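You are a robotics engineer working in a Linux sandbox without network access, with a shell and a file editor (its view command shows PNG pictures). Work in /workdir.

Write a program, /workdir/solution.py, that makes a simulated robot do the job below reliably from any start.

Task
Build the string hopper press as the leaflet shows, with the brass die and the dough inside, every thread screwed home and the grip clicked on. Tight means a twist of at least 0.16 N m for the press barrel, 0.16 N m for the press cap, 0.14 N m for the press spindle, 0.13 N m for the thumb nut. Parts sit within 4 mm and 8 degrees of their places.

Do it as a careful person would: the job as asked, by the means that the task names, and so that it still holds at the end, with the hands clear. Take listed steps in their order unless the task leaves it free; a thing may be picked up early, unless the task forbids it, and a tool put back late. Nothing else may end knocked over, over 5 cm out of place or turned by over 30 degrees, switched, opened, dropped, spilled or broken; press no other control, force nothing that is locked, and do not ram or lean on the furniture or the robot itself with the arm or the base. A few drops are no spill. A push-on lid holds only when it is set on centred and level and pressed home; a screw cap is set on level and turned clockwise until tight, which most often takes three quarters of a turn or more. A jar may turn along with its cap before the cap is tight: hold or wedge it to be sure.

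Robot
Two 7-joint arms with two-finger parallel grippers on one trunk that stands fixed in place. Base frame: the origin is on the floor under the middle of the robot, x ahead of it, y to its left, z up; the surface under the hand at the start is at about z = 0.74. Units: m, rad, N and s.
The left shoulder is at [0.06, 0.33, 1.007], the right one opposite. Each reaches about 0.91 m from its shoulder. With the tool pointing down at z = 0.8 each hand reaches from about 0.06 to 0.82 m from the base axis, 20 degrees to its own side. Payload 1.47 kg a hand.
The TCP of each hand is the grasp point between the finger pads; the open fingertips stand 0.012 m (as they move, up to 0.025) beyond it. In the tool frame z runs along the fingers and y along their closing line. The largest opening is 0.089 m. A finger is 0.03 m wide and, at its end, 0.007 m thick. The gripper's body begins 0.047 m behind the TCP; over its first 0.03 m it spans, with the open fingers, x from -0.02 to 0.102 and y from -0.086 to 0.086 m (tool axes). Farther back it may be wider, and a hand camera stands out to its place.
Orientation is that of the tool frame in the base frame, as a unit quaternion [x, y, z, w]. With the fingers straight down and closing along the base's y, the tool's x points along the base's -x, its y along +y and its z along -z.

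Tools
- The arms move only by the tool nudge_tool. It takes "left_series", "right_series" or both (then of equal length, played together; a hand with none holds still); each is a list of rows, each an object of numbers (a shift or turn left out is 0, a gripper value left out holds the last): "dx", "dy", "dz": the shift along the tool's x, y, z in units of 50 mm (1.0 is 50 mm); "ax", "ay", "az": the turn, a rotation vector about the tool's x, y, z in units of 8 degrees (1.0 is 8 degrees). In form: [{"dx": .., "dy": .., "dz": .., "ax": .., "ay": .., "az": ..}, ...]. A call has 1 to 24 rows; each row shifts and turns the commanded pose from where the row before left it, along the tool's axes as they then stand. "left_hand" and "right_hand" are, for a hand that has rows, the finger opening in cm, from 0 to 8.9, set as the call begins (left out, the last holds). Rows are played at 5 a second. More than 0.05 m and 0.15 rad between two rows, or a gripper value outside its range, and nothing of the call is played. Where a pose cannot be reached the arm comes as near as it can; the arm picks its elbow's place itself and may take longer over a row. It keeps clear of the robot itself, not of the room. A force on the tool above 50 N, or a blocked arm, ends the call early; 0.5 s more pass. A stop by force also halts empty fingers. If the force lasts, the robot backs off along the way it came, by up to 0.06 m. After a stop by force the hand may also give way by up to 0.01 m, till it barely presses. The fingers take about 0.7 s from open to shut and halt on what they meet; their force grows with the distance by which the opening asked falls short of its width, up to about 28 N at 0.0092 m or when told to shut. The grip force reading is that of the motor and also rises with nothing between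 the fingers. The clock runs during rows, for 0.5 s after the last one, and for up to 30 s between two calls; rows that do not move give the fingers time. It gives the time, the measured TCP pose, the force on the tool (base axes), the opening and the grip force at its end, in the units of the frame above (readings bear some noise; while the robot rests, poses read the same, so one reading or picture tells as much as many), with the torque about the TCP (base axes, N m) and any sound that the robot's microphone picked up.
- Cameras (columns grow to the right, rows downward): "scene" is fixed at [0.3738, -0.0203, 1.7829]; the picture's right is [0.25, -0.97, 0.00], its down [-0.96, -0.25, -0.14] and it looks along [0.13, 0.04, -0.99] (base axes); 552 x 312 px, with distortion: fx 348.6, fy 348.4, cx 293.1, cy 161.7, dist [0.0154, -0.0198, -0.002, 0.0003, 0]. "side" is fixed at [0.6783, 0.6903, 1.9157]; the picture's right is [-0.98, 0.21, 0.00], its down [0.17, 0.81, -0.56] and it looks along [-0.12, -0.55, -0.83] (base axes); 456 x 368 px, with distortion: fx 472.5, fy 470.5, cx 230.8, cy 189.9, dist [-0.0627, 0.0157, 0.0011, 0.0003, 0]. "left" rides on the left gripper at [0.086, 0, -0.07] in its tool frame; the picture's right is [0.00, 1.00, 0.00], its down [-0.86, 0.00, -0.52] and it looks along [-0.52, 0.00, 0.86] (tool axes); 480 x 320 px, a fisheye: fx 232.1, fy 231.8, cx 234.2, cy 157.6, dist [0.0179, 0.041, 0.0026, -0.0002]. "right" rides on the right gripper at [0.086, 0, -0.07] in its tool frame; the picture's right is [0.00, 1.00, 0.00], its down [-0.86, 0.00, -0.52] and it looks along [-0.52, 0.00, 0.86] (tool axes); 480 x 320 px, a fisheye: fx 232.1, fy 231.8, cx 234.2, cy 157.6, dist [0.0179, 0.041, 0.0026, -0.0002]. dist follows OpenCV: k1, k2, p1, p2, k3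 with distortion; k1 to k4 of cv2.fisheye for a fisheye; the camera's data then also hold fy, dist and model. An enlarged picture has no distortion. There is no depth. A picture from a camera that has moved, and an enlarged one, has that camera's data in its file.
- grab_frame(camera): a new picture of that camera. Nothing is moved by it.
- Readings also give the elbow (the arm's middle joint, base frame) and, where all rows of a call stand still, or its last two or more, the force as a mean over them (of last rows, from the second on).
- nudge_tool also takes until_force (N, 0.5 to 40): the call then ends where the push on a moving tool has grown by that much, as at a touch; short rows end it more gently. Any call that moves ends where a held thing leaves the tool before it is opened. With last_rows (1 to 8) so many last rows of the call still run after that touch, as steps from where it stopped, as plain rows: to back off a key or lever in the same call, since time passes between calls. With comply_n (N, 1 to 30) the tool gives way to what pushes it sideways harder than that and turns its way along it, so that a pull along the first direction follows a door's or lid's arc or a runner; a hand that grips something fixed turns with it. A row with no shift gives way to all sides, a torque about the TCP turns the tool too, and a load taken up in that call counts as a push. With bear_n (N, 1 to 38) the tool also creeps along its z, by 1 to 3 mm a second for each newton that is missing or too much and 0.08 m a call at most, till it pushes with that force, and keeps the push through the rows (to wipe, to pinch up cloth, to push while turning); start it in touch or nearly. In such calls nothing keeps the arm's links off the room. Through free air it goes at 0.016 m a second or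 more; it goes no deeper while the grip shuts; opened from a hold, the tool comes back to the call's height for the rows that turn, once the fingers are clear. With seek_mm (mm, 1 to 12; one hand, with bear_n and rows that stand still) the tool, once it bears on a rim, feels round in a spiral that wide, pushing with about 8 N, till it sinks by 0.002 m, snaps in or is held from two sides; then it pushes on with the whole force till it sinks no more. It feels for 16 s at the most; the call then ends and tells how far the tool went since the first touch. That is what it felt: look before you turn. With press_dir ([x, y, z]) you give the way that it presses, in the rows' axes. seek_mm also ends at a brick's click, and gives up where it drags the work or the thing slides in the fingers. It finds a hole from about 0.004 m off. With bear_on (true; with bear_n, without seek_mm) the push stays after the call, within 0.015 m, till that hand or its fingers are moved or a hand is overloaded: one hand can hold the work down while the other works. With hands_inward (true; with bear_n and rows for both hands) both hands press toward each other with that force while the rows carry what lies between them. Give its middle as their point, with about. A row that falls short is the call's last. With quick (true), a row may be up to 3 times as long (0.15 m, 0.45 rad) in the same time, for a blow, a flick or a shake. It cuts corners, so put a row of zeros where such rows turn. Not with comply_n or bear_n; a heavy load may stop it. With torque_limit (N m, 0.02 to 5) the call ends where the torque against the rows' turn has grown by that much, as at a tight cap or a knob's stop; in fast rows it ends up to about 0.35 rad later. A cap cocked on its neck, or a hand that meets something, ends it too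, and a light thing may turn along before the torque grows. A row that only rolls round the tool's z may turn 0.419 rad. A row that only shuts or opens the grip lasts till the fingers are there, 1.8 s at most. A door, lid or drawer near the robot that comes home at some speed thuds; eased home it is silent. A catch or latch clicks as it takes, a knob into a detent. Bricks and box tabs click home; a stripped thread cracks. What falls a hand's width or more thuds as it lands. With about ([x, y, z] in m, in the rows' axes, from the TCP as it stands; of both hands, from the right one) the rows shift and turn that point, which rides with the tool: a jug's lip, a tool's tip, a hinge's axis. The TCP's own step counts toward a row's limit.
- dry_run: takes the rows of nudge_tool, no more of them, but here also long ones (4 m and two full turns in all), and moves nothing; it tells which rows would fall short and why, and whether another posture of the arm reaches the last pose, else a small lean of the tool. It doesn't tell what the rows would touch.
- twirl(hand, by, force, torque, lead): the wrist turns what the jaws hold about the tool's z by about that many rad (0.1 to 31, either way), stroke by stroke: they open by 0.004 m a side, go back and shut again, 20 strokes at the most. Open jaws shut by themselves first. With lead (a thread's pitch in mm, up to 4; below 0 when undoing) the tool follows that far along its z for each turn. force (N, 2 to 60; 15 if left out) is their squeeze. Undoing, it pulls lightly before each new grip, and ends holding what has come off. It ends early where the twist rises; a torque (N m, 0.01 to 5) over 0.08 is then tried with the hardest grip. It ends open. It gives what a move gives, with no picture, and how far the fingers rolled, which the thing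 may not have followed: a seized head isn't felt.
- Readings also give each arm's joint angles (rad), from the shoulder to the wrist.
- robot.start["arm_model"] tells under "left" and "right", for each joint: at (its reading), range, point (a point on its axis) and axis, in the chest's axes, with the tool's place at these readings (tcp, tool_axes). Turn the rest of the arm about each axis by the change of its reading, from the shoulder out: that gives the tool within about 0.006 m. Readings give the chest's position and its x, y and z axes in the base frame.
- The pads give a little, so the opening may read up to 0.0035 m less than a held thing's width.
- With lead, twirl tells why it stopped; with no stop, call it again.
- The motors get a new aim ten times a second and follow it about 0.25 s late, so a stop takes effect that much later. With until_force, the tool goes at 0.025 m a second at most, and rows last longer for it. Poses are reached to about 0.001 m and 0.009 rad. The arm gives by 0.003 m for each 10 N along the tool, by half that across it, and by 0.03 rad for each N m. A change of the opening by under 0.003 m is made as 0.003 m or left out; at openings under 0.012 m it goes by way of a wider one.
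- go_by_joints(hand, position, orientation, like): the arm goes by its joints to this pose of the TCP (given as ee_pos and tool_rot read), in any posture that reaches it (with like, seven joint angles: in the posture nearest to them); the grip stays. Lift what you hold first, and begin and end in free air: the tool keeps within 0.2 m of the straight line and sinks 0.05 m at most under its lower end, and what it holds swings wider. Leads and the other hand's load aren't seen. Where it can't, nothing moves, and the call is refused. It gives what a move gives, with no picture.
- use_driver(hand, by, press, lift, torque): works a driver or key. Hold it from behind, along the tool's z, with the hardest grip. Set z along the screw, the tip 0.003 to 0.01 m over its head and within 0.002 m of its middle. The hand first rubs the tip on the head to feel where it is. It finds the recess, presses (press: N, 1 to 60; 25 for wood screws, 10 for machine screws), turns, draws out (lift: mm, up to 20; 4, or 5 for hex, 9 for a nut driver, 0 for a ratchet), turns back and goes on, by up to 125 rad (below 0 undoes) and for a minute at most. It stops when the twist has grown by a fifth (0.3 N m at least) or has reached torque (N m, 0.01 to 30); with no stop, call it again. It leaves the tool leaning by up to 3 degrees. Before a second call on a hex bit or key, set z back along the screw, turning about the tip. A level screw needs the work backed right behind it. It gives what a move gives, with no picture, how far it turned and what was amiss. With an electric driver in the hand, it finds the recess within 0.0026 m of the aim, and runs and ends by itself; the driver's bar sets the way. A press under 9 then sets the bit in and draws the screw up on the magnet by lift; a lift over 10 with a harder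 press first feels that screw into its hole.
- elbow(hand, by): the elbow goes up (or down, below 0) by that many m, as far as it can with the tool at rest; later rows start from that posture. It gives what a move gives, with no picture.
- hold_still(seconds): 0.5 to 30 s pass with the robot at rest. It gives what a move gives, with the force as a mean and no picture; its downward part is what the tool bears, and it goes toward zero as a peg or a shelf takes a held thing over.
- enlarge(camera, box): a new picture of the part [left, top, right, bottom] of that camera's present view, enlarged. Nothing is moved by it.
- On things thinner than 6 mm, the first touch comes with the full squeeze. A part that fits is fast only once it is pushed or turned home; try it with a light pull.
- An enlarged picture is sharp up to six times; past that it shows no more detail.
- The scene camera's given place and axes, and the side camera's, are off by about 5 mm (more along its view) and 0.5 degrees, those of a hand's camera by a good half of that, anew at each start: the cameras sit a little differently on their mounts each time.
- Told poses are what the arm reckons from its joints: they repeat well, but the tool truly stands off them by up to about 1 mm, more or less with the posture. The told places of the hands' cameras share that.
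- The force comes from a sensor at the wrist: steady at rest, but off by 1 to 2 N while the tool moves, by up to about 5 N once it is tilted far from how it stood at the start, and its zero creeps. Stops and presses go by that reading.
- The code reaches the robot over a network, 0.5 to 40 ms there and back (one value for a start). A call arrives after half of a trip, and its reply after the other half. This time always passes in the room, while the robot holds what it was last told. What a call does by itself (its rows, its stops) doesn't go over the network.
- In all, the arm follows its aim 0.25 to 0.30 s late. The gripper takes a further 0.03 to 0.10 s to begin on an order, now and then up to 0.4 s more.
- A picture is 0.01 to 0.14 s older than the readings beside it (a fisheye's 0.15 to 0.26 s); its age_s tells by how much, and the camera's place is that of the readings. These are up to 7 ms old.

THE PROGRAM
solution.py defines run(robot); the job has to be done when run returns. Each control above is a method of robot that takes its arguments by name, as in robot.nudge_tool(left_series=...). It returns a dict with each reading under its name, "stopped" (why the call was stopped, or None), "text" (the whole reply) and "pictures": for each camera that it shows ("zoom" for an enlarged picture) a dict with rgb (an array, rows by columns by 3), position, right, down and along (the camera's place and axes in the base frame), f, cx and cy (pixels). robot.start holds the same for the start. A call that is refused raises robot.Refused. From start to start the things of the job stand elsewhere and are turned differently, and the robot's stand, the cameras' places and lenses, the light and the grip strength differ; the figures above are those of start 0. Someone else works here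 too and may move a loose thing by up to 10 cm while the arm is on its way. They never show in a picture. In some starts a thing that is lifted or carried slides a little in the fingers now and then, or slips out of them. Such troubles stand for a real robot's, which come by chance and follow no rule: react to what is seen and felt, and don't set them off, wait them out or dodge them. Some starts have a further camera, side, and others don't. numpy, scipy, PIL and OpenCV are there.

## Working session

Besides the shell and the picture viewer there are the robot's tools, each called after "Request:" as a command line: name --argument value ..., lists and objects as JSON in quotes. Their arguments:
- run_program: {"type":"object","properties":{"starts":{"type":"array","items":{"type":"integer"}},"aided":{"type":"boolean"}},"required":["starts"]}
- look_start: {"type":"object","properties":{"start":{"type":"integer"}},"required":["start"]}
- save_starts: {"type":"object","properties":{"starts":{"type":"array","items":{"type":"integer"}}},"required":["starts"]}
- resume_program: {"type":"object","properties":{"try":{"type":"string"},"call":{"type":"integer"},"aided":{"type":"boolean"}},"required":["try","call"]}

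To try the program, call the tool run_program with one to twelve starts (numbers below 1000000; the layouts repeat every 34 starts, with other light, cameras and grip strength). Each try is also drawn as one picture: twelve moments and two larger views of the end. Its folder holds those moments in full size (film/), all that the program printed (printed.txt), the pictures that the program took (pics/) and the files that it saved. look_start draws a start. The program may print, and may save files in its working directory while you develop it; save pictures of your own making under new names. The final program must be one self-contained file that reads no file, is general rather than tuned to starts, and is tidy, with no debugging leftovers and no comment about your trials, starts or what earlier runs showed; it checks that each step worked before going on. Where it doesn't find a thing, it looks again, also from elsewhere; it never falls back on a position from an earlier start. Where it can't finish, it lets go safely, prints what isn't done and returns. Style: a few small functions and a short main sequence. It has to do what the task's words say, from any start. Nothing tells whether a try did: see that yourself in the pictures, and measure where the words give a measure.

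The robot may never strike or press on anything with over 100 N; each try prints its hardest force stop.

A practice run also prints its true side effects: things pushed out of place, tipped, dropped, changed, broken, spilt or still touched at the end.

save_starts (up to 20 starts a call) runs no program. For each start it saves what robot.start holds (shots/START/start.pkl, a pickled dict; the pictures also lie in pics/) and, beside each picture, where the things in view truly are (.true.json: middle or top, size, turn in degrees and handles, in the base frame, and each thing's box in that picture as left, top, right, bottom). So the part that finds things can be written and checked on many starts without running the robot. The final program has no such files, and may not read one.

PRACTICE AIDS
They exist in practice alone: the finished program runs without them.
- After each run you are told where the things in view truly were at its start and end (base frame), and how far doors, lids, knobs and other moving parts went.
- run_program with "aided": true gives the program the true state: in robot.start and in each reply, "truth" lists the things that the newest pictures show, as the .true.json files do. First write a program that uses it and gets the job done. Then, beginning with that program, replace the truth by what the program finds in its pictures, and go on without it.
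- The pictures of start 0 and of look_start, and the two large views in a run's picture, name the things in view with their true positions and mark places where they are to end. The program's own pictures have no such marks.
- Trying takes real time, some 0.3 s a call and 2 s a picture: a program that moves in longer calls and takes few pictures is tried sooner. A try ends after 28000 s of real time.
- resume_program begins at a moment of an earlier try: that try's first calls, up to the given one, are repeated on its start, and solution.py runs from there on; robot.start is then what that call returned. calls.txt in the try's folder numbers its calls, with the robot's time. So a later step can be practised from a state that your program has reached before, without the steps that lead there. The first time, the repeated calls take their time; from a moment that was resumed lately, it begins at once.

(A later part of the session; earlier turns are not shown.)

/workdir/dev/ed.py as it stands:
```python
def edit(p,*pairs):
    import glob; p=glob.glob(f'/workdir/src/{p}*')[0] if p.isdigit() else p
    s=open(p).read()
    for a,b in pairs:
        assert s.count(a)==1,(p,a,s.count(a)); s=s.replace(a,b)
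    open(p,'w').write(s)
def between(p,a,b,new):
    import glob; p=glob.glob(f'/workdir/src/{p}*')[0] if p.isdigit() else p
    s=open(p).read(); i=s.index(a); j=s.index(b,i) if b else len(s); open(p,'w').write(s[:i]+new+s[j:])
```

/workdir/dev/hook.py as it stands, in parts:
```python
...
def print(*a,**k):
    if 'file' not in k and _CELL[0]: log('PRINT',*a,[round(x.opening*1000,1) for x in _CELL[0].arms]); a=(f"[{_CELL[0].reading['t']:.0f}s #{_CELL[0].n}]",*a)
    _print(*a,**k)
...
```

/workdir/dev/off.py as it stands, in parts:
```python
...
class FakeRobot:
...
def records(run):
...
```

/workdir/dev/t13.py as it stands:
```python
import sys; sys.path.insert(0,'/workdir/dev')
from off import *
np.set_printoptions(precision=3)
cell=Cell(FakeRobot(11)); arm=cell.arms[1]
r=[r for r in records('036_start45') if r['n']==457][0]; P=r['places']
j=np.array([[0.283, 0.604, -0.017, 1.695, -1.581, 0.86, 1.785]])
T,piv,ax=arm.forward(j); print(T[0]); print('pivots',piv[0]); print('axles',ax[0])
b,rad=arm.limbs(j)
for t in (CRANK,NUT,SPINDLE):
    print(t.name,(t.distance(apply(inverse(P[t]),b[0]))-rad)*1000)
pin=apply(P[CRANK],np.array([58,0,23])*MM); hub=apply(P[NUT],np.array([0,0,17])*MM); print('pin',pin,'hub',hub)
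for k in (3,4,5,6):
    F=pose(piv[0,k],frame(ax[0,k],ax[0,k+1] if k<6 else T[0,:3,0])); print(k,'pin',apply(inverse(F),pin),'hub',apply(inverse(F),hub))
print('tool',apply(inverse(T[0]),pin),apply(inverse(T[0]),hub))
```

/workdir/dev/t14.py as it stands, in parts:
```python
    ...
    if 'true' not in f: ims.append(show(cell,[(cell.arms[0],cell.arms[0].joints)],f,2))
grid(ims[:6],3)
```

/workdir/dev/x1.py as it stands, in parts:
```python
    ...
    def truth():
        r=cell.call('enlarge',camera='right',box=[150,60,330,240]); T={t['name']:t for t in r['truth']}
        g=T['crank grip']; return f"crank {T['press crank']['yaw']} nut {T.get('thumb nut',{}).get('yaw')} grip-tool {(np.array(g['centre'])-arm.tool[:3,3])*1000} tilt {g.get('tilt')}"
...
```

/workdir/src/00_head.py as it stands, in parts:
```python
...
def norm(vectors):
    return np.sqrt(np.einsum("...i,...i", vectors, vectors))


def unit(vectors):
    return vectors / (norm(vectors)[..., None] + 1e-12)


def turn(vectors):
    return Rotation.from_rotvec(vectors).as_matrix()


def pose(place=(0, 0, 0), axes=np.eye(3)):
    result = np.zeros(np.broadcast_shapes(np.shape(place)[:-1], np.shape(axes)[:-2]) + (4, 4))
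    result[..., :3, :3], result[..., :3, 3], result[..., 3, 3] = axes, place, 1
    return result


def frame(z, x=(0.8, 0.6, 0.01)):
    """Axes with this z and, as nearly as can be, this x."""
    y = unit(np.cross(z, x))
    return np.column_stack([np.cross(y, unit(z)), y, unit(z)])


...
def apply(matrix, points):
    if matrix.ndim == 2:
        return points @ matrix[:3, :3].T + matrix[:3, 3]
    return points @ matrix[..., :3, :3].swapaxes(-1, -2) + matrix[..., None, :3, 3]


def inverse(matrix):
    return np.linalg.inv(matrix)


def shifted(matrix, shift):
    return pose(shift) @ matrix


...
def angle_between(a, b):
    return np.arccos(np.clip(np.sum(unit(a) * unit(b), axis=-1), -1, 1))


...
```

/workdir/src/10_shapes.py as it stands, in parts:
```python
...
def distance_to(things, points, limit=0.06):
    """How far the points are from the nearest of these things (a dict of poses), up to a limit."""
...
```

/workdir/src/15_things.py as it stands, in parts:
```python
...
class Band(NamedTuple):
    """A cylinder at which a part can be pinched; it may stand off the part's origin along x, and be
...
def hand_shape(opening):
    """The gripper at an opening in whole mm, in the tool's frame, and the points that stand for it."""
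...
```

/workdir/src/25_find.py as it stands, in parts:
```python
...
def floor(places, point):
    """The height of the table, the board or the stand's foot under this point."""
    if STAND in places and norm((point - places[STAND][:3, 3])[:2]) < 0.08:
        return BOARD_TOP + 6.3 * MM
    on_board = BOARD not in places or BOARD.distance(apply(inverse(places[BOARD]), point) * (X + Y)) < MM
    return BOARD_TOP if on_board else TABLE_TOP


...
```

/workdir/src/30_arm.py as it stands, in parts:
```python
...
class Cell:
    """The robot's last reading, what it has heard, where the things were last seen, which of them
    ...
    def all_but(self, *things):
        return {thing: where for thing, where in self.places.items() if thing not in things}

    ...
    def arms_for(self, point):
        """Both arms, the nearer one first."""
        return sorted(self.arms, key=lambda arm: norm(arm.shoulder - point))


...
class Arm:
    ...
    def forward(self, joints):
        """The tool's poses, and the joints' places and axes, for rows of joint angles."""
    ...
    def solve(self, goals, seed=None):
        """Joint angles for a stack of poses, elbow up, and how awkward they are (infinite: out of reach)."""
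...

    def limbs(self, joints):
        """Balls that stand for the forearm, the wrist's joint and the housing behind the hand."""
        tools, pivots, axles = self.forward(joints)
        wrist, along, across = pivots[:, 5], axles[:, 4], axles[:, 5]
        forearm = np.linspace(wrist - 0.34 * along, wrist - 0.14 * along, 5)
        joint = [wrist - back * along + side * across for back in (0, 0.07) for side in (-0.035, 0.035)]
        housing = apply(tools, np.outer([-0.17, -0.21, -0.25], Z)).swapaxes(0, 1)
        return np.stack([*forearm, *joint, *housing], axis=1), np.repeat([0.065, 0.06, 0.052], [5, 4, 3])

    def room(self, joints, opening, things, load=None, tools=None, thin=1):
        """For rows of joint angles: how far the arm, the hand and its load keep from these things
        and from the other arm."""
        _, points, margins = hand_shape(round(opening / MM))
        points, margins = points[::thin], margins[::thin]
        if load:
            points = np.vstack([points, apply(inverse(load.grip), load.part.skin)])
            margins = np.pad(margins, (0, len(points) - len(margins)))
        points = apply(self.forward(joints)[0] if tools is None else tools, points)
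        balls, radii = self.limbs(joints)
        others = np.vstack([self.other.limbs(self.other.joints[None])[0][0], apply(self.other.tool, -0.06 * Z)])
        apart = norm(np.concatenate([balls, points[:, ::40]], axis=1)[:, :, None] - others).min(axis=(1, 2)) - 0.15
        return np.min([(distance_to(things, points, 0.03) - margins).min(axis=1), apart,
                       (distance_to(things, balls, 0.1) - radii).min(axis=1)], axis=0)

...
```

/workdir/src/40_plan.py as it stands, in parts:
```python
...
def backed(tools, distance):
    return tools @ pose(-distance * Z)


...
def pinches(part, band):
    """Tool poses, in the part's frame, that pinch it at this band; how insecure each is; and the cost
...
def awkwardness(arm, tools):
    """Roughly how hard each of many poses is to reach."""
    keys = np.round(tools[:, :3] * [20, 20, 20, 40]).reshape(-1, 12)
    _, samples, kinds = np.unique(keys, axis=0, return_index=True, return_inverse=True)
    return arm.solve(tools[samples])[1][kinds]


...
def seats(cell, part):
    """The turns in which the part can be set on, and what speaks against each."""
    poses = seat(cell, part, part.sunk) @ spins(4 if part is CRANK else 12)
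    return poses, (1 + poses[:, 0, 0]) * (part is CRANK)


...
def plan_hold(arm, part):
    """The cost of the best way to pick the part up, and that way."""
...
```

View /workdir/dev/m.png

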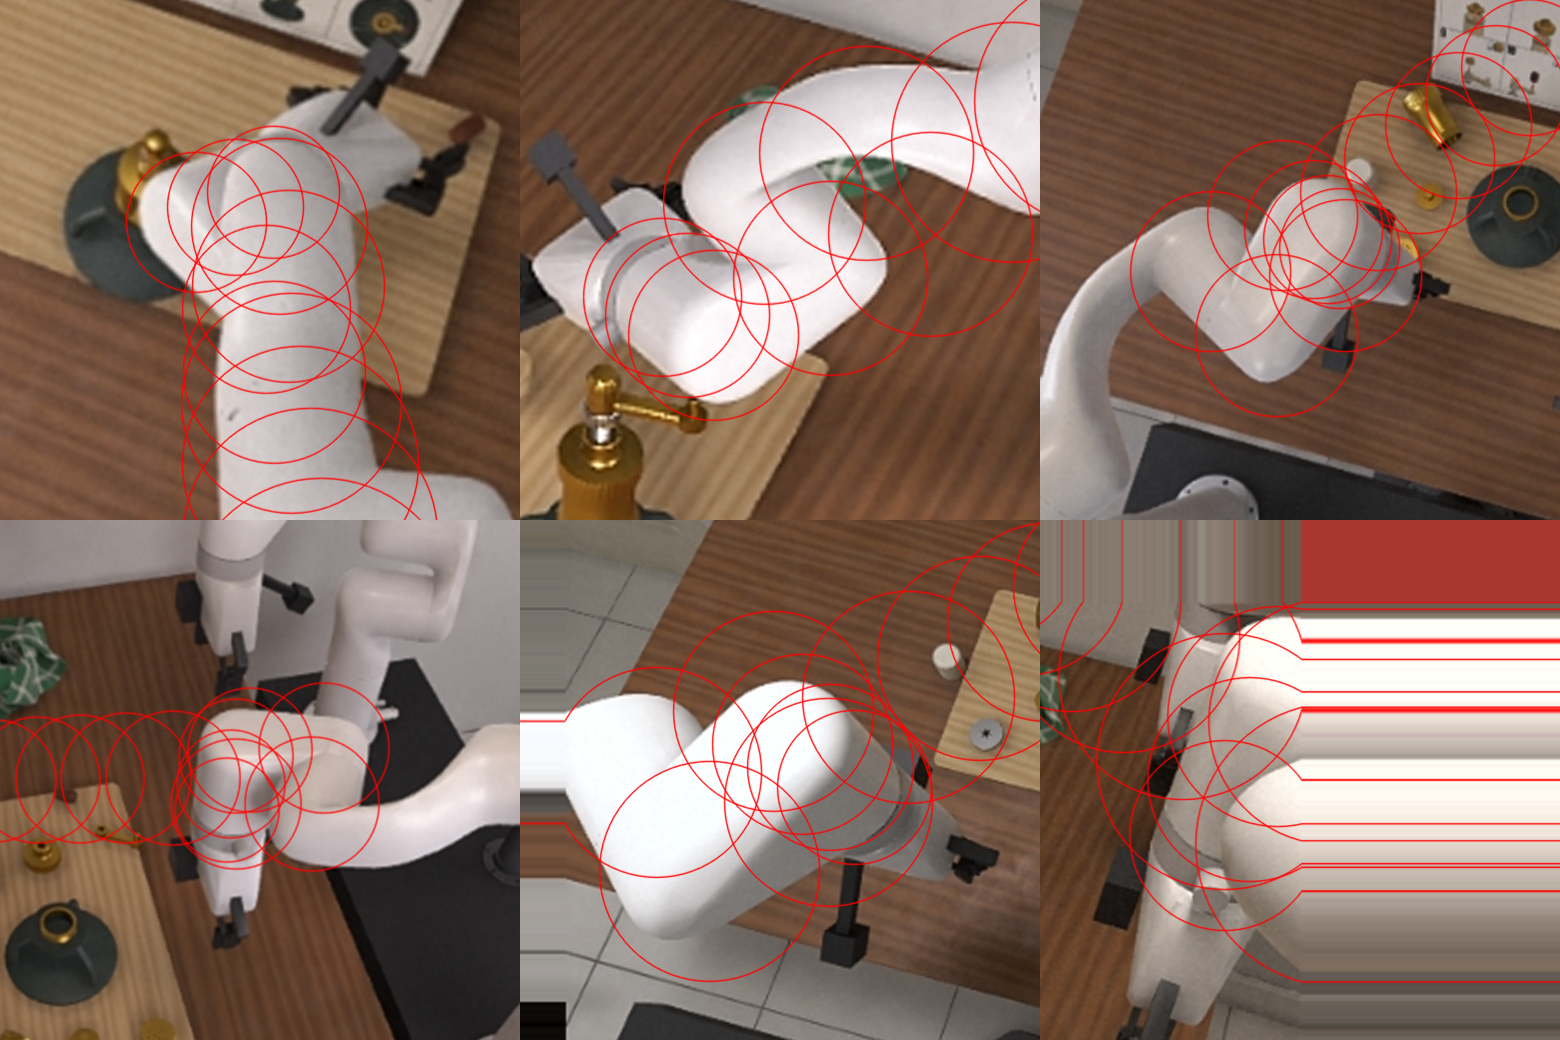

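```bash
cd /workdir && export OMP_NUM_THREADS=1 OPENBLAS_NUM_THREADS=1 && python3 - <<'EOF'
import sys; sys.path.insert(0,'dev')
from ed import *
between('30','    def limbs(self, joints):','    def room(','''    def limbs(self, joints):
        """Balls that stand for the forearm, the wrist's joint and the housing behind the hand."""
        tools, pivots, axles = self.forward(joints)
        wrist, across = pivots[:, 5], axles[:, 5]
        along = axles[:, 4] * np.sum(axles[:, 4] * (pivots[:, 3] - wrist), axis=1, keepdims=True)
        housing = apply(tools, np.outer([-0.17, -0.21, -0.25], Z)).swapaxes(0, 1)
        forearm = [wrist + share * along for share in (0.4, 0.55, 0.7, 0.85, 1)]
        joint = [wrist + share * along + side * across for share in (0, 0.2) for side in (-0.048, 0.048)]
        balls = [*forearm, *joint, (wrist + housing[-1]) / 2, *housing]
        return np.stack(balls, axis=1), np.repeat([0.065, 0.056, 0.052], [5, 5, 3])

''')
EOF
sed -i 's/ims\[:6\],3/[ims[k] for k in (0,1,2,3)],4/' dev/t14.py; timeout 100 python3 dev/t14.py
```

```text
(no output)
```

View /workdir/dev/m.png

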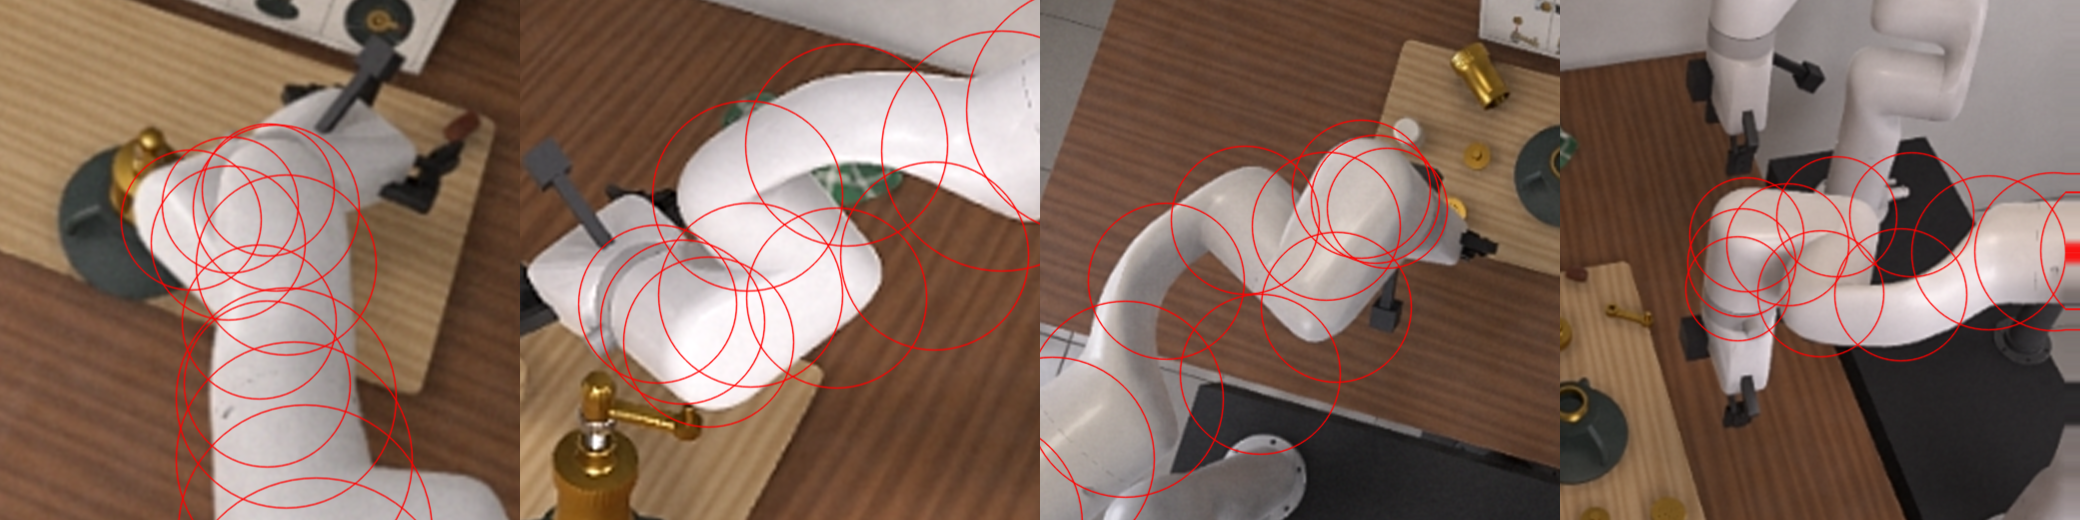

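```bash
cd /workdir && export OMP_NUM_THREADS=1 OPENBLAS_NUM_THREADS=1 && timeout 100 python3 dev/t13.py | grep -A1 -E "^(crank|thumb)"; grep -A32 "no way to take hold" runs/036_start45/log.txt | cut -c1-220
```

```text
crank [162.295 210.522 259.658 309.365 359.454  76.599  60.587 126.596 109.808  18.804  30.856   8.732 -14.803]
thumb nut [192.193 241.488 291.364 341.606 392.094  79.758  97.002 139.603 149.551  41.83   30.72   10.884  10.886]
spindle [199.922 249.249 299.142 349.395 399.892  87.296  97.849 147.19  155.993  48.675  30.411  15.208  18.397]
[595s #264] PRINT Trouble: no way to take hold of the spindle [88.0, 87.6]
[595s #264] clear_hands
[595s #264] survey
[612s #274] recognise indle 0.79 [2.  0.2 0.5]; crank 1.01 [ 1.4 -0.6 -0.8]; b nut 0.88 [0.5 0.4 0. ]; grip 0.90 [ 1.2 -0.5  3.3]; r die 0.89  FOUND ['crank', 'grip', 'star die', 'thumb nut', 'spindle'] cpu 5
[612s #274] mount spindle
[628s #281]   seen spindle [0.57, 0.3, 0.1, 0.2, 0.18, -0.15, 0.2, 0.57, 0.57, 0.57, 0.04, 0.19, 0.07, 0.52, 0.55, 0.55] [800.1 -80.  755.6] tilt 79.9 yaw 79 moved [-1.9 -0.7 -0.3] ERR [ 0.1 -0.4  0.2]
[628s #281] plan_hold right spindle cost 12.7 w 24/36 lean 29 slant 105 tip [-0.2  0.2 62.5] cpu 7
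[640s #282] plan_hold left spindle none cpu 6
[651s #286]   fit approach spindle 0.59 moved [ 0.2  0.  -0. ] turned [-0.   0.1  0.5] ERR [ 0.3 -0.4  0.2]
[655s #289] grasp right w 24.9 f 27.9 cpu 0
[657s #290] plan_seat right None cpu 0
[657s #290] set_down right
[657s #290] plan_rest right [481.5  82.2 745.4] tilt 80.1 yaw 16 cpu 1
[674s #302]   seen spindle [0.54, 0.25, 0.03, 0.22, 0.26, 0.32, 0.19, 0.54, 0.54, 0.54, 0.25, 0.22, 0.23, 0.52, 0.45, 0.49] [483.7  83.9 746.1] tilt 80.4 yaw 12 moved [4.1 2.5 0.2] ERR [-0.1 -0.2  0.3]
[678s #303] plan_hold left spindle cost 4.2 w 24/36 lean 5 slant 75 tip [ 6.1 -2.7 40.1] cpu 3
[678s #303] plan_seat left [635.7 -86.2 927.2] tilt 0.0 yaw -61 cpu 0
[686s #307]   fit approach spindle 0.56 moved [-0.7  0.7  0. ] turned [-0.   0.  -0.1] ERR [-0.8  0.5  0.4]
[690s #310] grasp left w 24.4 f 27.7 cpu 0
[692s #311] plan_seat left [635.7 -86.2 927.2] tilt 0.0 yaw -61 cpu 0
[692s #311] set_on left
[696s #314]   fit measure_load spindle 0.53 moved [-0.1  0.   0. ] turned [ 0.7  0.3 -0. ] ERR [-0.5  0.4 -0.4] truth tilt 0
[696s #315]   fit measure_press cap 0.88 moved [-0.8  1.1 -0. ] turned [-0. -0. -0.] ERR [-1.1  0.9  0.2]
[705s #319]   stop nudge_tool stopped in row 16 (left hand): the force on the tool changed
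[705s #319] lower left True off [ 0.4 -0.  -0.3] force [ 0.  -0.6 -0.1] cpu 0
[714s #327]   seen spindle [0.79, 0.13, 0.78, 0.68, 0.78] [635.  -85.3 927. ] tilt 0.2 yaw -72 moved [ 0.1 -0.4 -0.2] ERR [-1.   0.6 -0.3]
[714s #327]   upright spindle 0.79 [635.  -85.4 927.1] tilt 0.0 yaw -75 ERR [-1.   0.6 -0.3]
[714s #327] screw spindle
[724s #332]   fit approach spindle 0.76 moved [ 0.6 -0.8  0. ] turned [ 0. -0.  0.] ERR [-0.5 -0.2 -0.3]
[790s #335]    ['fingers rolled: 18.675']
[833s #336]   stop twirl the twist at the wrist rose to the torque asked for
[833s #336]    ['fingers rolled: 6.336', 'stopped: the twist at the wrist rose to the torque asked for']
[841s #343]   seen spindle [0.8, 0.12, 0.8, 0.66, 0.8] [636.2 -86.7 915. ] tilt 0.5 yaw -73 moved [ 0.5 -0.2 -0.2] ERR [ 0.1 -0.4 -0.3]
[841s #343]   upright spindle 0.80 [636.  -86.2 915. ] tilt 0.0 yaw -75 ERR [-0.  -0.2 -0.3]
```

```bash
cd /workdir && export OMP_NUM_THREADS=1 OPENBLAS_NUM_THREADS=1 && cat > dev/t15.py <<'EOF'
import sys; sys.path.insert(0,'/workdir/dev')
from off import *
np.set_printoptions(precision=3)
cell=Cell(FakeRobot(11))
def setj(a,j):
    cell.reading[a.name+'_joint angles']=j; t=a.forward(j[None])[0][0]; cell.reading[a.name+'_ee_pos']=t[:3,3]; cell.reading[a.name+'_tool_rot']=Rotation.from_matrix(t[:3,:3]).as_quat()
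for a in cell.arms: setj(a,PARKED)
for r in records('036_start45'):
    if r['n'] in (263,281) and r['tag']=='inspect':
        for drop in ((),(BARREL,CAP,DOUGH,PISTON,DIE),(LEAFLET,),(SOCKET,),(STAND,LEGS,BARREL,CAP,DOUGH,PISTON,DIE)):
            cell.places=dict(r['places']); cell.places[SPINDLE]=r['where']; cell.places[WALLS]=pose(cell.places[BOARD][:3,3])
            for d in drop:
                cell.places[d]=shifted(cell.places[d],np.array([0,0,-1.]))
            out=[]
            for arm in cell.arms:
                cost,h=plan_hold(arm,SPINDLE)
                if h:
                    w=r['where']@h.grip; j=arm.solve(w[None])[0]
                    out.append(f"{arm.name} {cost:.1f} w {h.width*1000:.0f}/{h.opening*1000:.0f} lean {angle_between(w[:3,2],-Z)/DEG:.0f} room {arm.room(j,h.opening,cell.all_but(SPINDLE))[0]*1000:.1f} z {w[:3,2]}")
            print(r['n'],[d.name for d in drop],out,flush=True)
print(r['places'][LEAFLET][:3,3])
EOF
timeout 550 python3 dev/t15.py
```

```text
263 [] []
263 ['barrel', 'cap', 'dough', 'piston', 'brass die'] ['right 8.9 w 24/36 lean 26 room 4.4 z [ 0.433 -0.021 -0.901]']
263 ['leaflet'] []
263 ["board's socket"] []
263 ['stand', "stand's legs", 'barrel', 'cap', 'dough', 'piston', 'brass die'] ['left 13.0 w 11/23 lean 56 room 3.0 z [ 0.825 -0.039 -0.563]', 'right 8.9 w 24/36 lean 26 room 4.4 z [ 0.433 -0.021 -0.901]']
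281 [] []
281 ['barrel', 'cap', 'dough', 'piston', 'brass die'] ['right 9.1 w 24/36 lean 40 room 4.7 z [ 0.643 -0.025 -0.765]']
281 ['leaflet'] []
281 ["board's socket"] []
281 ['stand', "stand's legs", 'barrel', 'cap', 'dough', 'piston', 'brass die'] ['left 13.0 w 11/23 lean 55 room 2.8 z [ 0.819 -0.031 -0.572]', 'right 9.1 w 24/36 lean 40 room 4.7 z [ 0.643 -0.025 -0.765]']
[ 0.896 -0.101  0.74 ]
```

```bash
cd /workdir && export OMP_NUM_THREADS=1 OPENBLAS_NUM_THREADS=1 && cat > dev/t16.py <<'EOF'
import sys; sys.path.insert(0,'/workdir/dev')
from off import *
np.set_printoptions(precision=0)
cell=Cell(FakeRobot(11))
def setj(a,j):
    cell.reading[a.name+'_joint angles']=j; t=a.forward(j[None])[0][0]; cell.reading[a.name+'_ee_pos']=t[:3,3]; cell.reading[a.name+'_tool_rot']=Rotation.from_matrix(t[:3,:3]).as_quat()
for a in cell.arms: setj(a,PARKED)
r=[r for r in records('036_start45') if r['n']==281 and r['tag']=='inspect'][0]
cell.places=dict(r['places']); where=cell.places[SPINDLE]=r['where']; part=SPINDLE; things=cell.all_but(part)
print(where[:3,2]*100, where[:3,3]*1000)
level=inverse(where)@pose(where[:3,3],frame(where[:3,2],Z+0.01*X))
for arm in cell.arms:
  for band in part.bands:
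    grips,costs,resting=pinches(part,band); tools=where@level@grips; width=2*band.radius*MM
    lean=angle_between(tools[:,:3,2],-Z)/DEG; ok=lean<80
    tools,costs,lean=tools[ok],costs[ok],lean[ok]
    hand,pts,mg=hand_shape(round(width/MM)+7)
    ok=np.concatenate([distance_to(things,apply(c,hand.hull),2*MM).min(axis=1)>MM for c in np.array_split(tools,50)]); n0=len(ok)
    tools,costs,lean=tools[ok],costs[ok],lean[ok]
    ok=np.isfinite(awkwardness(arm,tools)); n1=len(ok); tools,costs,lean=tools[ok],costs[ok],lean[ok]
    print(arm.name,band,n0,n1,len(tools))
    if not len(tools): continue
    sel=np.random.default_rng(0).permutation(len(tools))[:600]; tools,lean=tools[sel],lean[sel]
    j,aw=arm.solve(tools); aw2=np.maximum(arm.solve(backed(tools,STANDOFF),j)[1],arm.solve(shifted(tools,LIFT*Z),j)[1])
    H=(distance_to(things,apply(tools,pts),0.03)-mg).min(axis=1); H2=(distance_to(things,apply(backed(tools,STANDOFF),pts),0.03)-mg).min(axis=1)
    b,rad=arm.limbs(j); B=distance_to(things,b,0.1)-rad
    m=np.min([H,H2,B.min(axis=1)],axis=0)
    for k in np.argsort(-m)[:4]: print('   lean',round(lean[k]),'z',tools[k,:3,2]*100,'aw',np.round(aw[k],2),np.round(aw2[k],2),'hand',np.array([H[k],H2[k]])*1000,'balls',B[k,5:]*1000)
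EOF
timeout 550 python3 dev/t16.py
```

```text
[98. -4. 18.] [800. -80. 756.]
left Band(radius=12.2, low=40, high=52, x=0, lengthwise=False) 44420 2066 64
   lean 71 z [ 93. -17. -32.] aw inf 0.66 hand [-35. -40.] balls [ 20.  25.  44.  44.   7. -40. -36. -17.]
   lean 71 z [ 93. -17. -32.] aw inf 0.66 hand [-25. -32.] balls [ 20.  25.  44.  44.   7. -40. -36. -17.]
   lean 71 z [ 93. -17. -32.] aw inf 0.65 hand [-25. -33.] balls [ 20.  25.  44.  44.   7. -40. -36. -17.]
   lean 71 z [ 93. -17. -32.] aw inf 0.65 hand [-35. -40.] balls [ 20.  25.  44.  44.   7. -40. -36. -17.]
left Band(radius=5.7, low=1, high=40, x=0, lengthwise=False) 8390 102 30
   lean 71 z [ 93. -17. -32.] aw 0.42 0.45 hand [-37. -39.] balls [ 44.  -3.  44.  44.  10. -48. -32.  -3.]
   lean 71 z [ 93. -17. -32.] aw 0.42 0.45 hand [-39. -39.] balls [ 44.  -3.  44.  44.  10. -48. -32.  -3.]
   lean 71 z [ 93. -17. -32.] aw 0.44 0.46 hand [-40. -40.] balls [ 43.  -3.  44.  44.  10. -48. -33.  -5.]
   lean 71 z [ 93. -17. -32.] aw 0.44 0.46 hand [-36. -39.] balls [ 43.  -3.  44.  44.  10. -48. -33.  -5.]
left Band(radius=2.9, low=63.3, high=74.3, x=0, lengthwise=False) 5572 1308 0
right Band(radius=12.2, low=40, high=52, x=0, lengthwise=False) 44420 2066 484
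   lean 29 z [ 43.  23. -87.] aw 0.41 0.37 hand [ 5. 25.] balls [44. -2. 44. 31. 42. 48. 48. 48.]
   lean 29 z [ 43.  23. -87.] aw 0.75 inf hand [ 5. 23.] balls [44. -2. 44. 31. 42. 48. 48. 48.]
   lean 29 z [ 43.  23. -87.] aw 0.43 0.39 hand [ 4. 25.] balls [44. -3. 44. 30. 42. 48. 48. 48.]
   lean 29 z [ 43.  23. -87.] aw 0.74 inf hand [ 4. 22.] balls [44. -3. 44. 30. 42. 48. 48. 48.]
right Band(radius=5.7, low=1, high=40, x=0, lengthwise=False) 8390 102 34
   lean 25 z [ 42.  -2. -91.] aw 0.21 0.22 hand [-23. -11.] balls [ 32. -25.  44.  42.  15.  25.  25.  48.]
   lean 25 z [ 42.  -2. -91.] aw 0.2 0.2 hand [ 3. 10.] balls [ 32. -25.  44.  42.  15.  25.  25.  48.]
   lean 40 z [ 64.  -2. -77.] aw 0.61 0.64 hand [  3. -11.] balls [ 22. -29.  44.  38. -29. -14. -25. -14.]
   lean 40 z [ 64.  -2. -77.] aw 0.67 0.68 hand [ -5. -15.] balls [ 22. -21.  44.  44. -29. -22. -31. -16.]
right Band(radius=2.9, low=63.3, high=74.3, x=0, lengthwise=False) 5572 1308 168
   lean 59 z [ 62.  59. -52.] aw 0.34 0.33 hand [ 0. 25.] balls [30. 38. 44. 44. 44. 48. 48. 48.]
   lean 59 z [ 62.  59. -52.] aw 0.34 0.33 hand [-0. 25.] balls [30. 37. 44. 44. 44. 48. 48. 48.]
   lean 59 z [ 62.  59. -52.] aw 0.34 0.33 hand [-1. 25.] balls [30. 36. 44. 44. 44. 48. 48. 48.]
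   lean 59 z [ 62.  59. -52.] aw 0.34 0.33 hand [-1. 25.] balls [29. 36. 44. 44. 44. 48. 48. 48.]
```

```bash
cd /workdir && nproc && free -g | head -2 && export OMP_NUM_THREADS=1 OPENBLAS_NUM_THREADS=1 && python3 - <<'EOF'
import sys; sys.path.insert(0,'dev')
from ed import *
between('30','    def limbs(self, joints):','    def room(','''    def limbs(self, joints):
        """Balls that stand for the forearm, the wrist's joint and the housing behind the hand."""
        tools, pivots, axles = self.forward(joints)
        wrist, across = pivots[:, 5], axles[:, 5]
        along = axles[:, 4] * np.sum(axles[:, 4] * (pivots[:, 3] - wrist), axis=1, keepdims=True)
        housing = apply(tools, np.outer([-0.17, -0.21, -0.25], Z)).swapaxes(0, 1)
        forearm = [wrist + share * along for share in (0.4, 0.55, 0.7, 0.85, 1)]
        joint = [wrist + share * along + side * across for share, side in ((0, 0.03), (0, -0.05), (0.2, -0.05))]
        balls = [*forearm, *joint, (wrist + housing[-1]) / 2 + 0.015 * across, *housing]
        return np.stack(balls, axis=1), np.repeat([0.065, 0.054, 0.05], [5, 3, 4])

''')
EOF
timeout 100 python3 dev/t14.py
```

```text
2
               total        used        free      shared  buff/cache   available
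Mem:               3           0           3           0           0           3
```

View /workdir/dev/m.png

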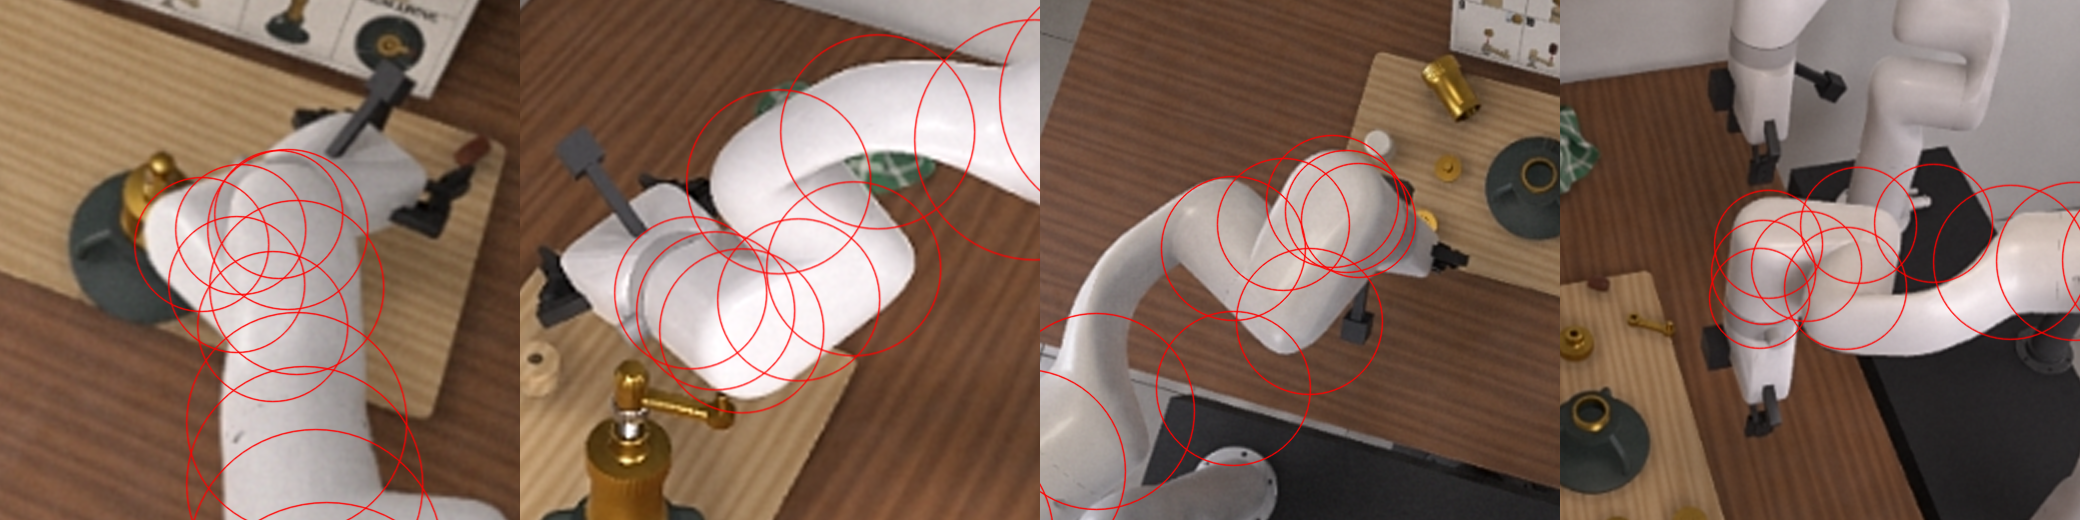

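```bash
cd /workdir && export OMP_NUM_THREADS=1 OPENBLAS_NUM_THREADS=1 && python3 - <<'EOF'
import sys; sys.path.insert(0,'dev')
from ed import *
edit('30',('''        wrist, across = pivots[:, 5], axles[:, 5]
''','''        wrist = pivots[:, 5]
        across = unit(np.cross(pivots[:, 6] - wrist, tools[:, :3, 2]))
'''))
EOF
timeout 100 python3 dev/t14.py
cat > dev/t17.py <<'EOF'
import sys; sys.path.insert(0,'/workdir/dev')
from off import *
np.set_printoptions(precision=0)
cell=Cell(FakeRobot(11))
def setj(a,j):
    cell.reading[a.name+'_joint angles']=j; t=a.forward(j[None])[0][0]; cell.reading[a.name+'_ee_pos']=t[:3,3]; cell.reading[a.name+'_tool_rot']=Rotation.from_matrix(t[:3,:3]).as_quat()
for a in cell.arms: setj(a,PARKED)
rng=np.random.default_rng(int(sys.argv[1])); t0=time.time()
while time.time()-t0<float(sys.argv[2]):
    bx=rng.choice([0.613,0.663,0.713]); board=pose([bx,0,TABLE_TOP]); stand=np.array([max(0.6,bx-0.08),-0.02 if bx<0.7 else -0.08,BOARD_TOP])
    P=cell.places={TABLE:pose(TABLE_TOP*Z),BOARD:board,SOCKET:board,WALLS:pose(board[:3,3]),LEAFLET:pose([bx+0.183,0,TABLE_TOP],turn(Y*31*DEG)),STAND:pose(stand),LEGS:pose(stand)}
    part=PARTS[rng.integers(2,9)]
    for p in PARTS[:PARTS.index(part)]: P[p]=seats(cell,p)[0][2 if p is CRANK else 0]@pose((p.home-p.sunk)*MM*Z)
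    while True:
        spot=np.array([rng.uniform(stand[0]-0.12,bx+0.15),stand[1]+rng.uniform(-0.17,0.17),BOARD_TOP])
        rests={SPINDLE:[0],GRIP:[0,2,2,2],DOUGH:[0,2],PISTON:[0,0,4,5],CAP:[0,0,5],CRANK:[0,0,5,11],NUT:[0,0,2,4]}[part]; k=rng.choice(rests)
        where=part.resting(turn(Z*rng.uniform(0,7))@part.rests[k],np.r_[spot[:2],floor(P,spot)])
        if distance_to(cell.all_but(TABLE,BOARD),apply(where,part.skin)).min()>3*MM: break
    P[part]=where; res='NONE'
    for arm in cell.arms_for(spot):
        cost,h=plan_hold(arm,part)
        if h: res=f'{arm.name} {cost:.1f}'; break
    print(json.dumps([part.name,list(part.leans[k]),float(bx),(spot-stand)[:2].round(3).tolist(),res]),flush=True)
EOF
(timeout 560 python3 dev/t17.py 1 520 > dev/t17a.txt &  timeout 560 python3 dev/t17.py 2 520 > dev/t17b.txt; wait); cat dev/t17?.txt | wc -l; grep -h NONE dev/t17?.txt
```

```text
383
["crank", [0, 0], 0.713, [0.201, 0.064], "NONE"]
["crank", [0, 0], 0.713, [-0.073, -0.154], "NONE"]
["crank", [90, 0], 0.713, [0.12, -0.058], "NONE"]
["thumb nut", [90, 0], 0.713, [0.005, -0.097], "NONE"]
["grip", [88, 0], 0.713, [0.136, -0.024], "NONE"]
["crank", [90, 0], 0.663, [0.147, -0.057], "NONE"]
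["thumb nut", [90, 0], 0.713, [0.203, -0.029], "NONE"]
["crank", [0, 0], 0.613, [0.159, 0.032], "NONE"]
["crank", [90, 0], 0.663, [0.213, 0.034], "NONE"]
["thumb nut", [0, 0], 0.663, [0.123, 0.007], "NONE"]
["crank", [90, 0], 0.713, [0.056, 0.148], "NONE"]
["crank", [90, 0], 0.613, [0.039, -0.119], "NONE"]
["grip", [88, 0], 0.713, [0.13, -0.089], "NONE"]
["crank", [0, 0], 0.713, [0.201, 0.133], "NONE"]
["crank", [90, 0], 0.713, [0.11, 0.035], "NONE"]
["crank", [90, 0], 0.663, [0.178, 0.014], "NONE"]
["crank", [0, 0], 0.613, [0.098, 0.003], "NONE"]
["crank", [90, 0], 0.713, [0.169, -0.006], "NONE"]
["crank", [0, 0], 0.713, [0.196, -0.017], "NONE"]
```

View /workdir/dev/m.png

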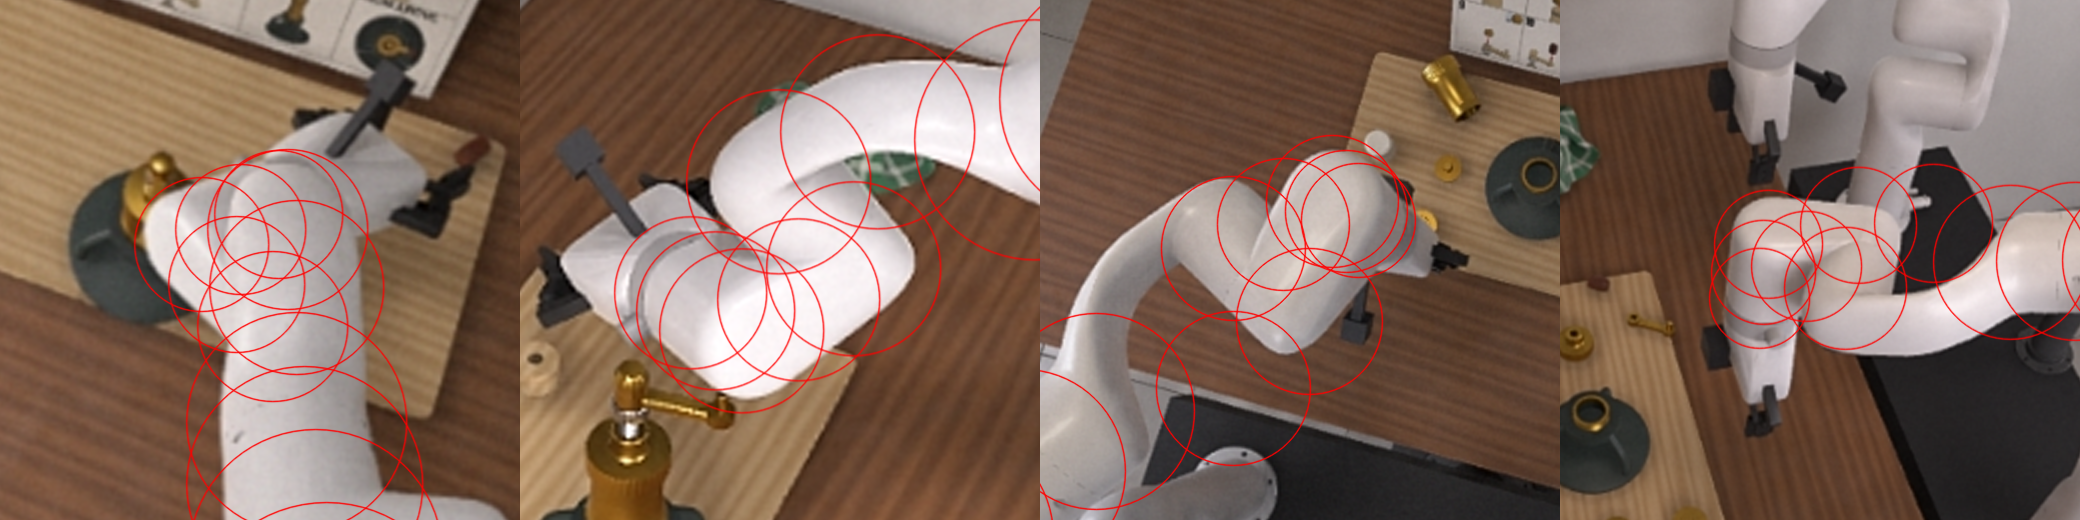

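```bash
cd /workdir && export OMP_NUM_THREADS=1 OPENBLAS_NUM_THREADS=1 && python3 - <<'EOF'
import sys; sys.path.insert(0,'dev')
from ed import *
edit('30',('''        wrist = pivots[:, 5]
        across = unit(np.cross(pivots[:, 6] - wrist, tools[:, :3, 2]))
''','''        wrist, across = pivots[:, 5], axles[:, 5] * (1 if self.name == "right" else -1)
'''))
EOF
timeout 100 python3 dev/t14.py; python3 - <<'EOF'
import json,glob,collections
R=[json.loads(l) for f in glob.glob('/workdir/dev/t17?.txt') for l in open(f)]
C=collections.Counter((r[0],tuple(r[1])) for r in R); N=collections.Counter((r[0],tuple(r[1])) for r in R if r[4]=='NONE')
for k in sorted(C): print(k,N[k],'/',C[k])
EOF
```

```text
('cap', (0, 0)) 0 / 31
('cap', (180, 0)) 0 / 16
('crank', (0, 0)) 6 / 17
('crank', (90, 0)) 8 / 19
('crank', (180, -10)) 0 / 16
('dough', (0, 0)) 0 / 23
('dough', (90, 0)) 0 / 21
('grip', (0, 0)) 0 / 21
('grip', (88, 0)) 2 / 40
('piston', (0, 0)) 0 / 25
('piston', (133, 0)) 0 / 15
('piston', (180, 0)) 0 / 19
('spindle', (80, 0)) 0 / 63
('thumb nut', (0, 0)) 1 / 24
('thumb nut', (90, 0)) 2 / 17
('thumb nut', (180, 0)) 0 / 16
```

View /workdir/dev/m.png

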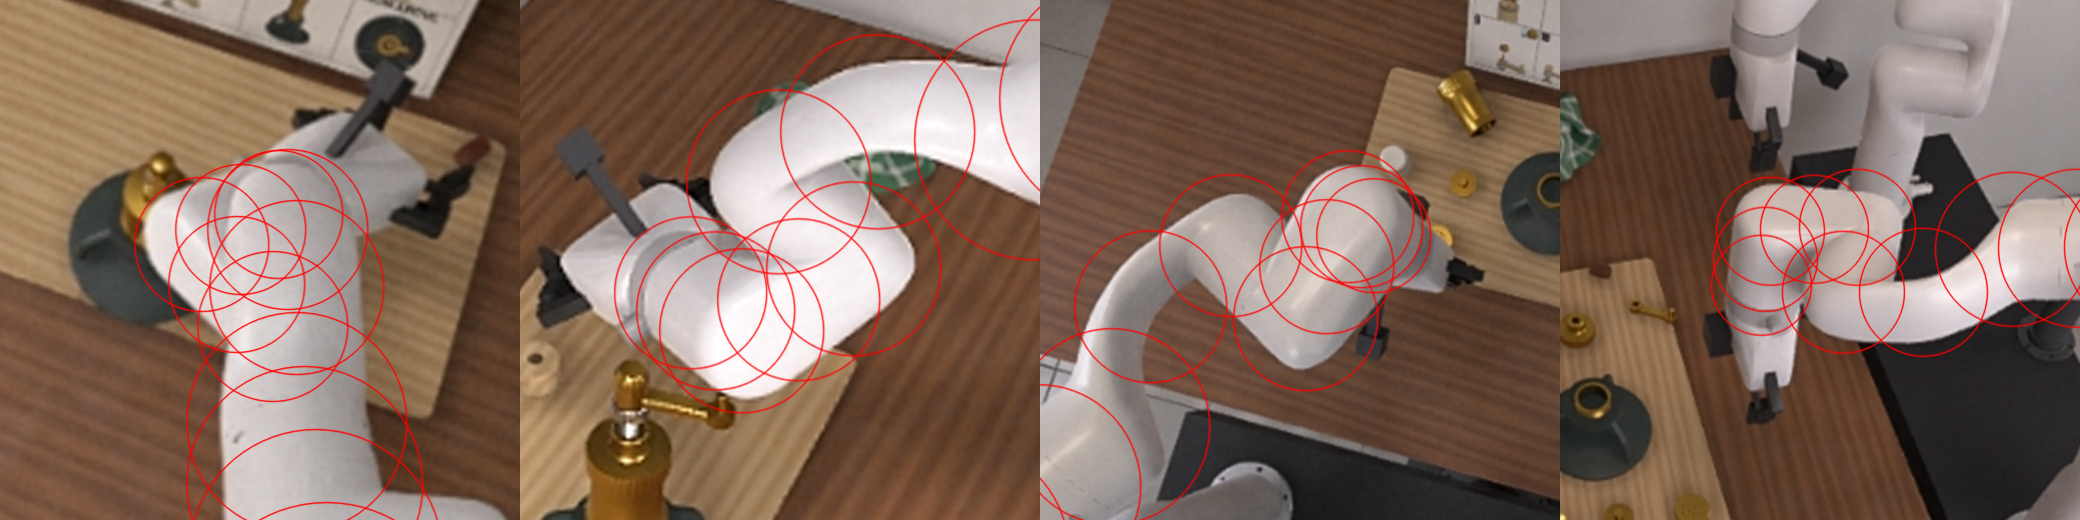

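```bash
cd /workdir && export OMP_NUM_THREADS=1 OPENBLAS_NUM_THREADS=1 && sed -i 's/for drop in .*/for drop in ((),):/' dev/t15.py && timeout 200 python3 dev/t15.py; python3 - <<'EOF'
import sys; sys.path.insert(0,'/workdir/dev')
from off import *
for b in CRANK.bands+[Band(3.8,8,23,x=58)]:
    t=time.time(); g=pinches(CRANK,b); print(b,len(g[0]),time.time()-t)
for s in range(34):
    T=truth(s); st=np.array(T['press stand']['centre'][:2]); bx=st[0]
    fin=np.array([max(0.6,bx-0.08),-0.02 if bx<0.69 else -0.08]); out=[]
    for n in ('rice dough roll','press piston','press cap','press spindle','press crank','thumb nut','crank grip'):
        if n not in T: continue
        p=np.array(T[n]['centre'][:2]); sh=np.array([0.06,0.33*np.sign(p[1])]); r=(p-sh)/np.linalg.norm(p-sh); d=fin-sh
        side=abs(r[0]*d[1]-r[1]*d[0])
        if side<0.11 and np.linalg.norm(p-sh)>np.linalg.norm(d): out.append(f'{n} {p} side {side:.3f} reach {np.linalg.norm(p-sh):.2f}')
    if out: print(s,st,out)
EOF
```

```text
263 [] ['right 10.5 w 24/36 lean 30 room 2.9 z [ 0.439  0.229 -0.869]']
281 [] ['right 9.9 w 24/36 lean 29 room 2.9 z [ 0.427  0.234 -0.873]']
[ 0.896 -0.101  0.74 ]
Band(radius=10.4, low=0, high=12, x=0, lengthwise=False) 7670 1.5335693359375
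Band(radius=38.9, low=0, high=8, x=28.5, lengthwise=True) 7724 1.505401849746704
Band(radius=3.8, low=8, high=23, x=58, lengthwise=False) 1092 0.6871175765991211
4 [0.614 0.118] ['press cap [ 0.604 -0.022] side 0.004 reach 0.63']
7 [0.688 0.049] ['press cap [ 0.673 -0.092] side 0.091 reach 0.66']
10 [0.663 0.053] ['press spindle [ 0.75  -0.055] side 0.088 reach 0.74']
11 [ 0.713 -0.097] ['press spindle [ 0.837 -0.071] side 0.056 reach 0.82']
15 [0.605 0.033] ['press spindle [ 0.729 -0.009] side 0.046 reach 0.74']
16 [ 0.613 -0.047] ['press spindle [ 0.756 -0.019] side 0.063 reach 0.76']
18 [0.663 0.103] ['press cap [ 0.647 -0.045] side 0.043 reach 0.65']
19 [0.663 0.053] ['press cap [ 0.653 -0.087] side 0.082 reach 0.64', 'press spindle [ 0.71  -0.089] side 0.103 reach 0.69']
20 [0.613 0.053] ['press spindle [ 0.752 -0.042] side 0.079 reach 0.75']
24 [0.601 0.   ] ['press spindle [ 0.736 -0.064] side 0.091 reach 0.73']
25 [ 0.663 -0.047] ['press spindle [ 0.794 -0.021] side 0.076 reach 0.80']
27 [0.613 0.003] ['press spindle [ 0.742 -0.039] side 0.073 reach 0.74']
32 [0.663 0.053] ['press cap [ 0.659 -0.081] side 0.079 reach 0.65']
33 [ 0.614 -0.063] ['press spindle [ 0.733 -0.037] side 0.069 reach 0.73']
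```

```bash
cd /workdir && export OMP_NUM_THREADS=1 OPENBLAS_NUM_THREADS=1 && sed -e 's/bx=rng.choice(\[0.613,0.663,0.713\])/bx=rng.choice([0.663,0.713])/' -e 's/part=PARTS\[rng.integers(2,9)\]/part=SPINDLE/' -e 's/rng.uniform(stand\[0\]-0.12,bx+0.15),stand\[1\]+rng.uniform(-0.17,0.17)/rng.uniform(bx+0.06,bx+0.15),stand[1]+rng.uniform(-0.05,0.05)/' dev/t17.py > dev/t18.py; (timeout 260 python3 dev/t18.py 1 220 > dev/t17a.txt &  timeout 260 python3 dev/t18.py 2 220 > dev/t17b.txt; wait); cat dev/t17?.txt | wc -l; grep -h NONE dev/t17?.txt; cat dev/t17?.txt | awk '{print $NF}' | tr -d '"]' | sort -n | tr '\n' ' '
```

```text
95
["spindle", [80, 0], 0.713, [0.201, 0.029], "NONE"]
["spindle", [80, 0], 0.713, [0.205, 0.034], "NONE"]
["spindle", [80, 0], 0.713, [0.22, 0.028], "NONE"]
["spindle", [80, 0], 0.713, [0.222, 0.017], "NONE"]
["spindle", [80, 0], 0.713, [0.206, 0.047], "NONE"]
NONE NONE NONE NONE NONE 3.2 3.3 3.4 3.4 3.4 3.6 3.6 3.7 3.7 3.7 3.7 3.7 3.8 4.0 4.0 4.4 4.7 4.9 5.0 5.1 5.1 5.2 5.2 5.2 5.4 5.5 5.5 5.7 6.0 6.3 7.1 7.4 7.4 7.5 7.5 7.7 7.7 7.9 7.9 8.1 8.1 8.1 8.2 8.2 8.2 8.2 8.2 8.3 8.4 8.5 8.8 8.8 8.9 9.0 9.2 9.3 9.3 9.4 9.4 9.4 9.5 9.6 9.8 9.9 9.9 9.9 10.0 10.0 10.0 10.1 10.2 10.4 10.4 10.4 10.5 11.0 12.0 12.4 12.6 12.6 13.0 13.0 13.2 13.4 13.5 13.7 13.8 14.5 15.1 15.6 
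```

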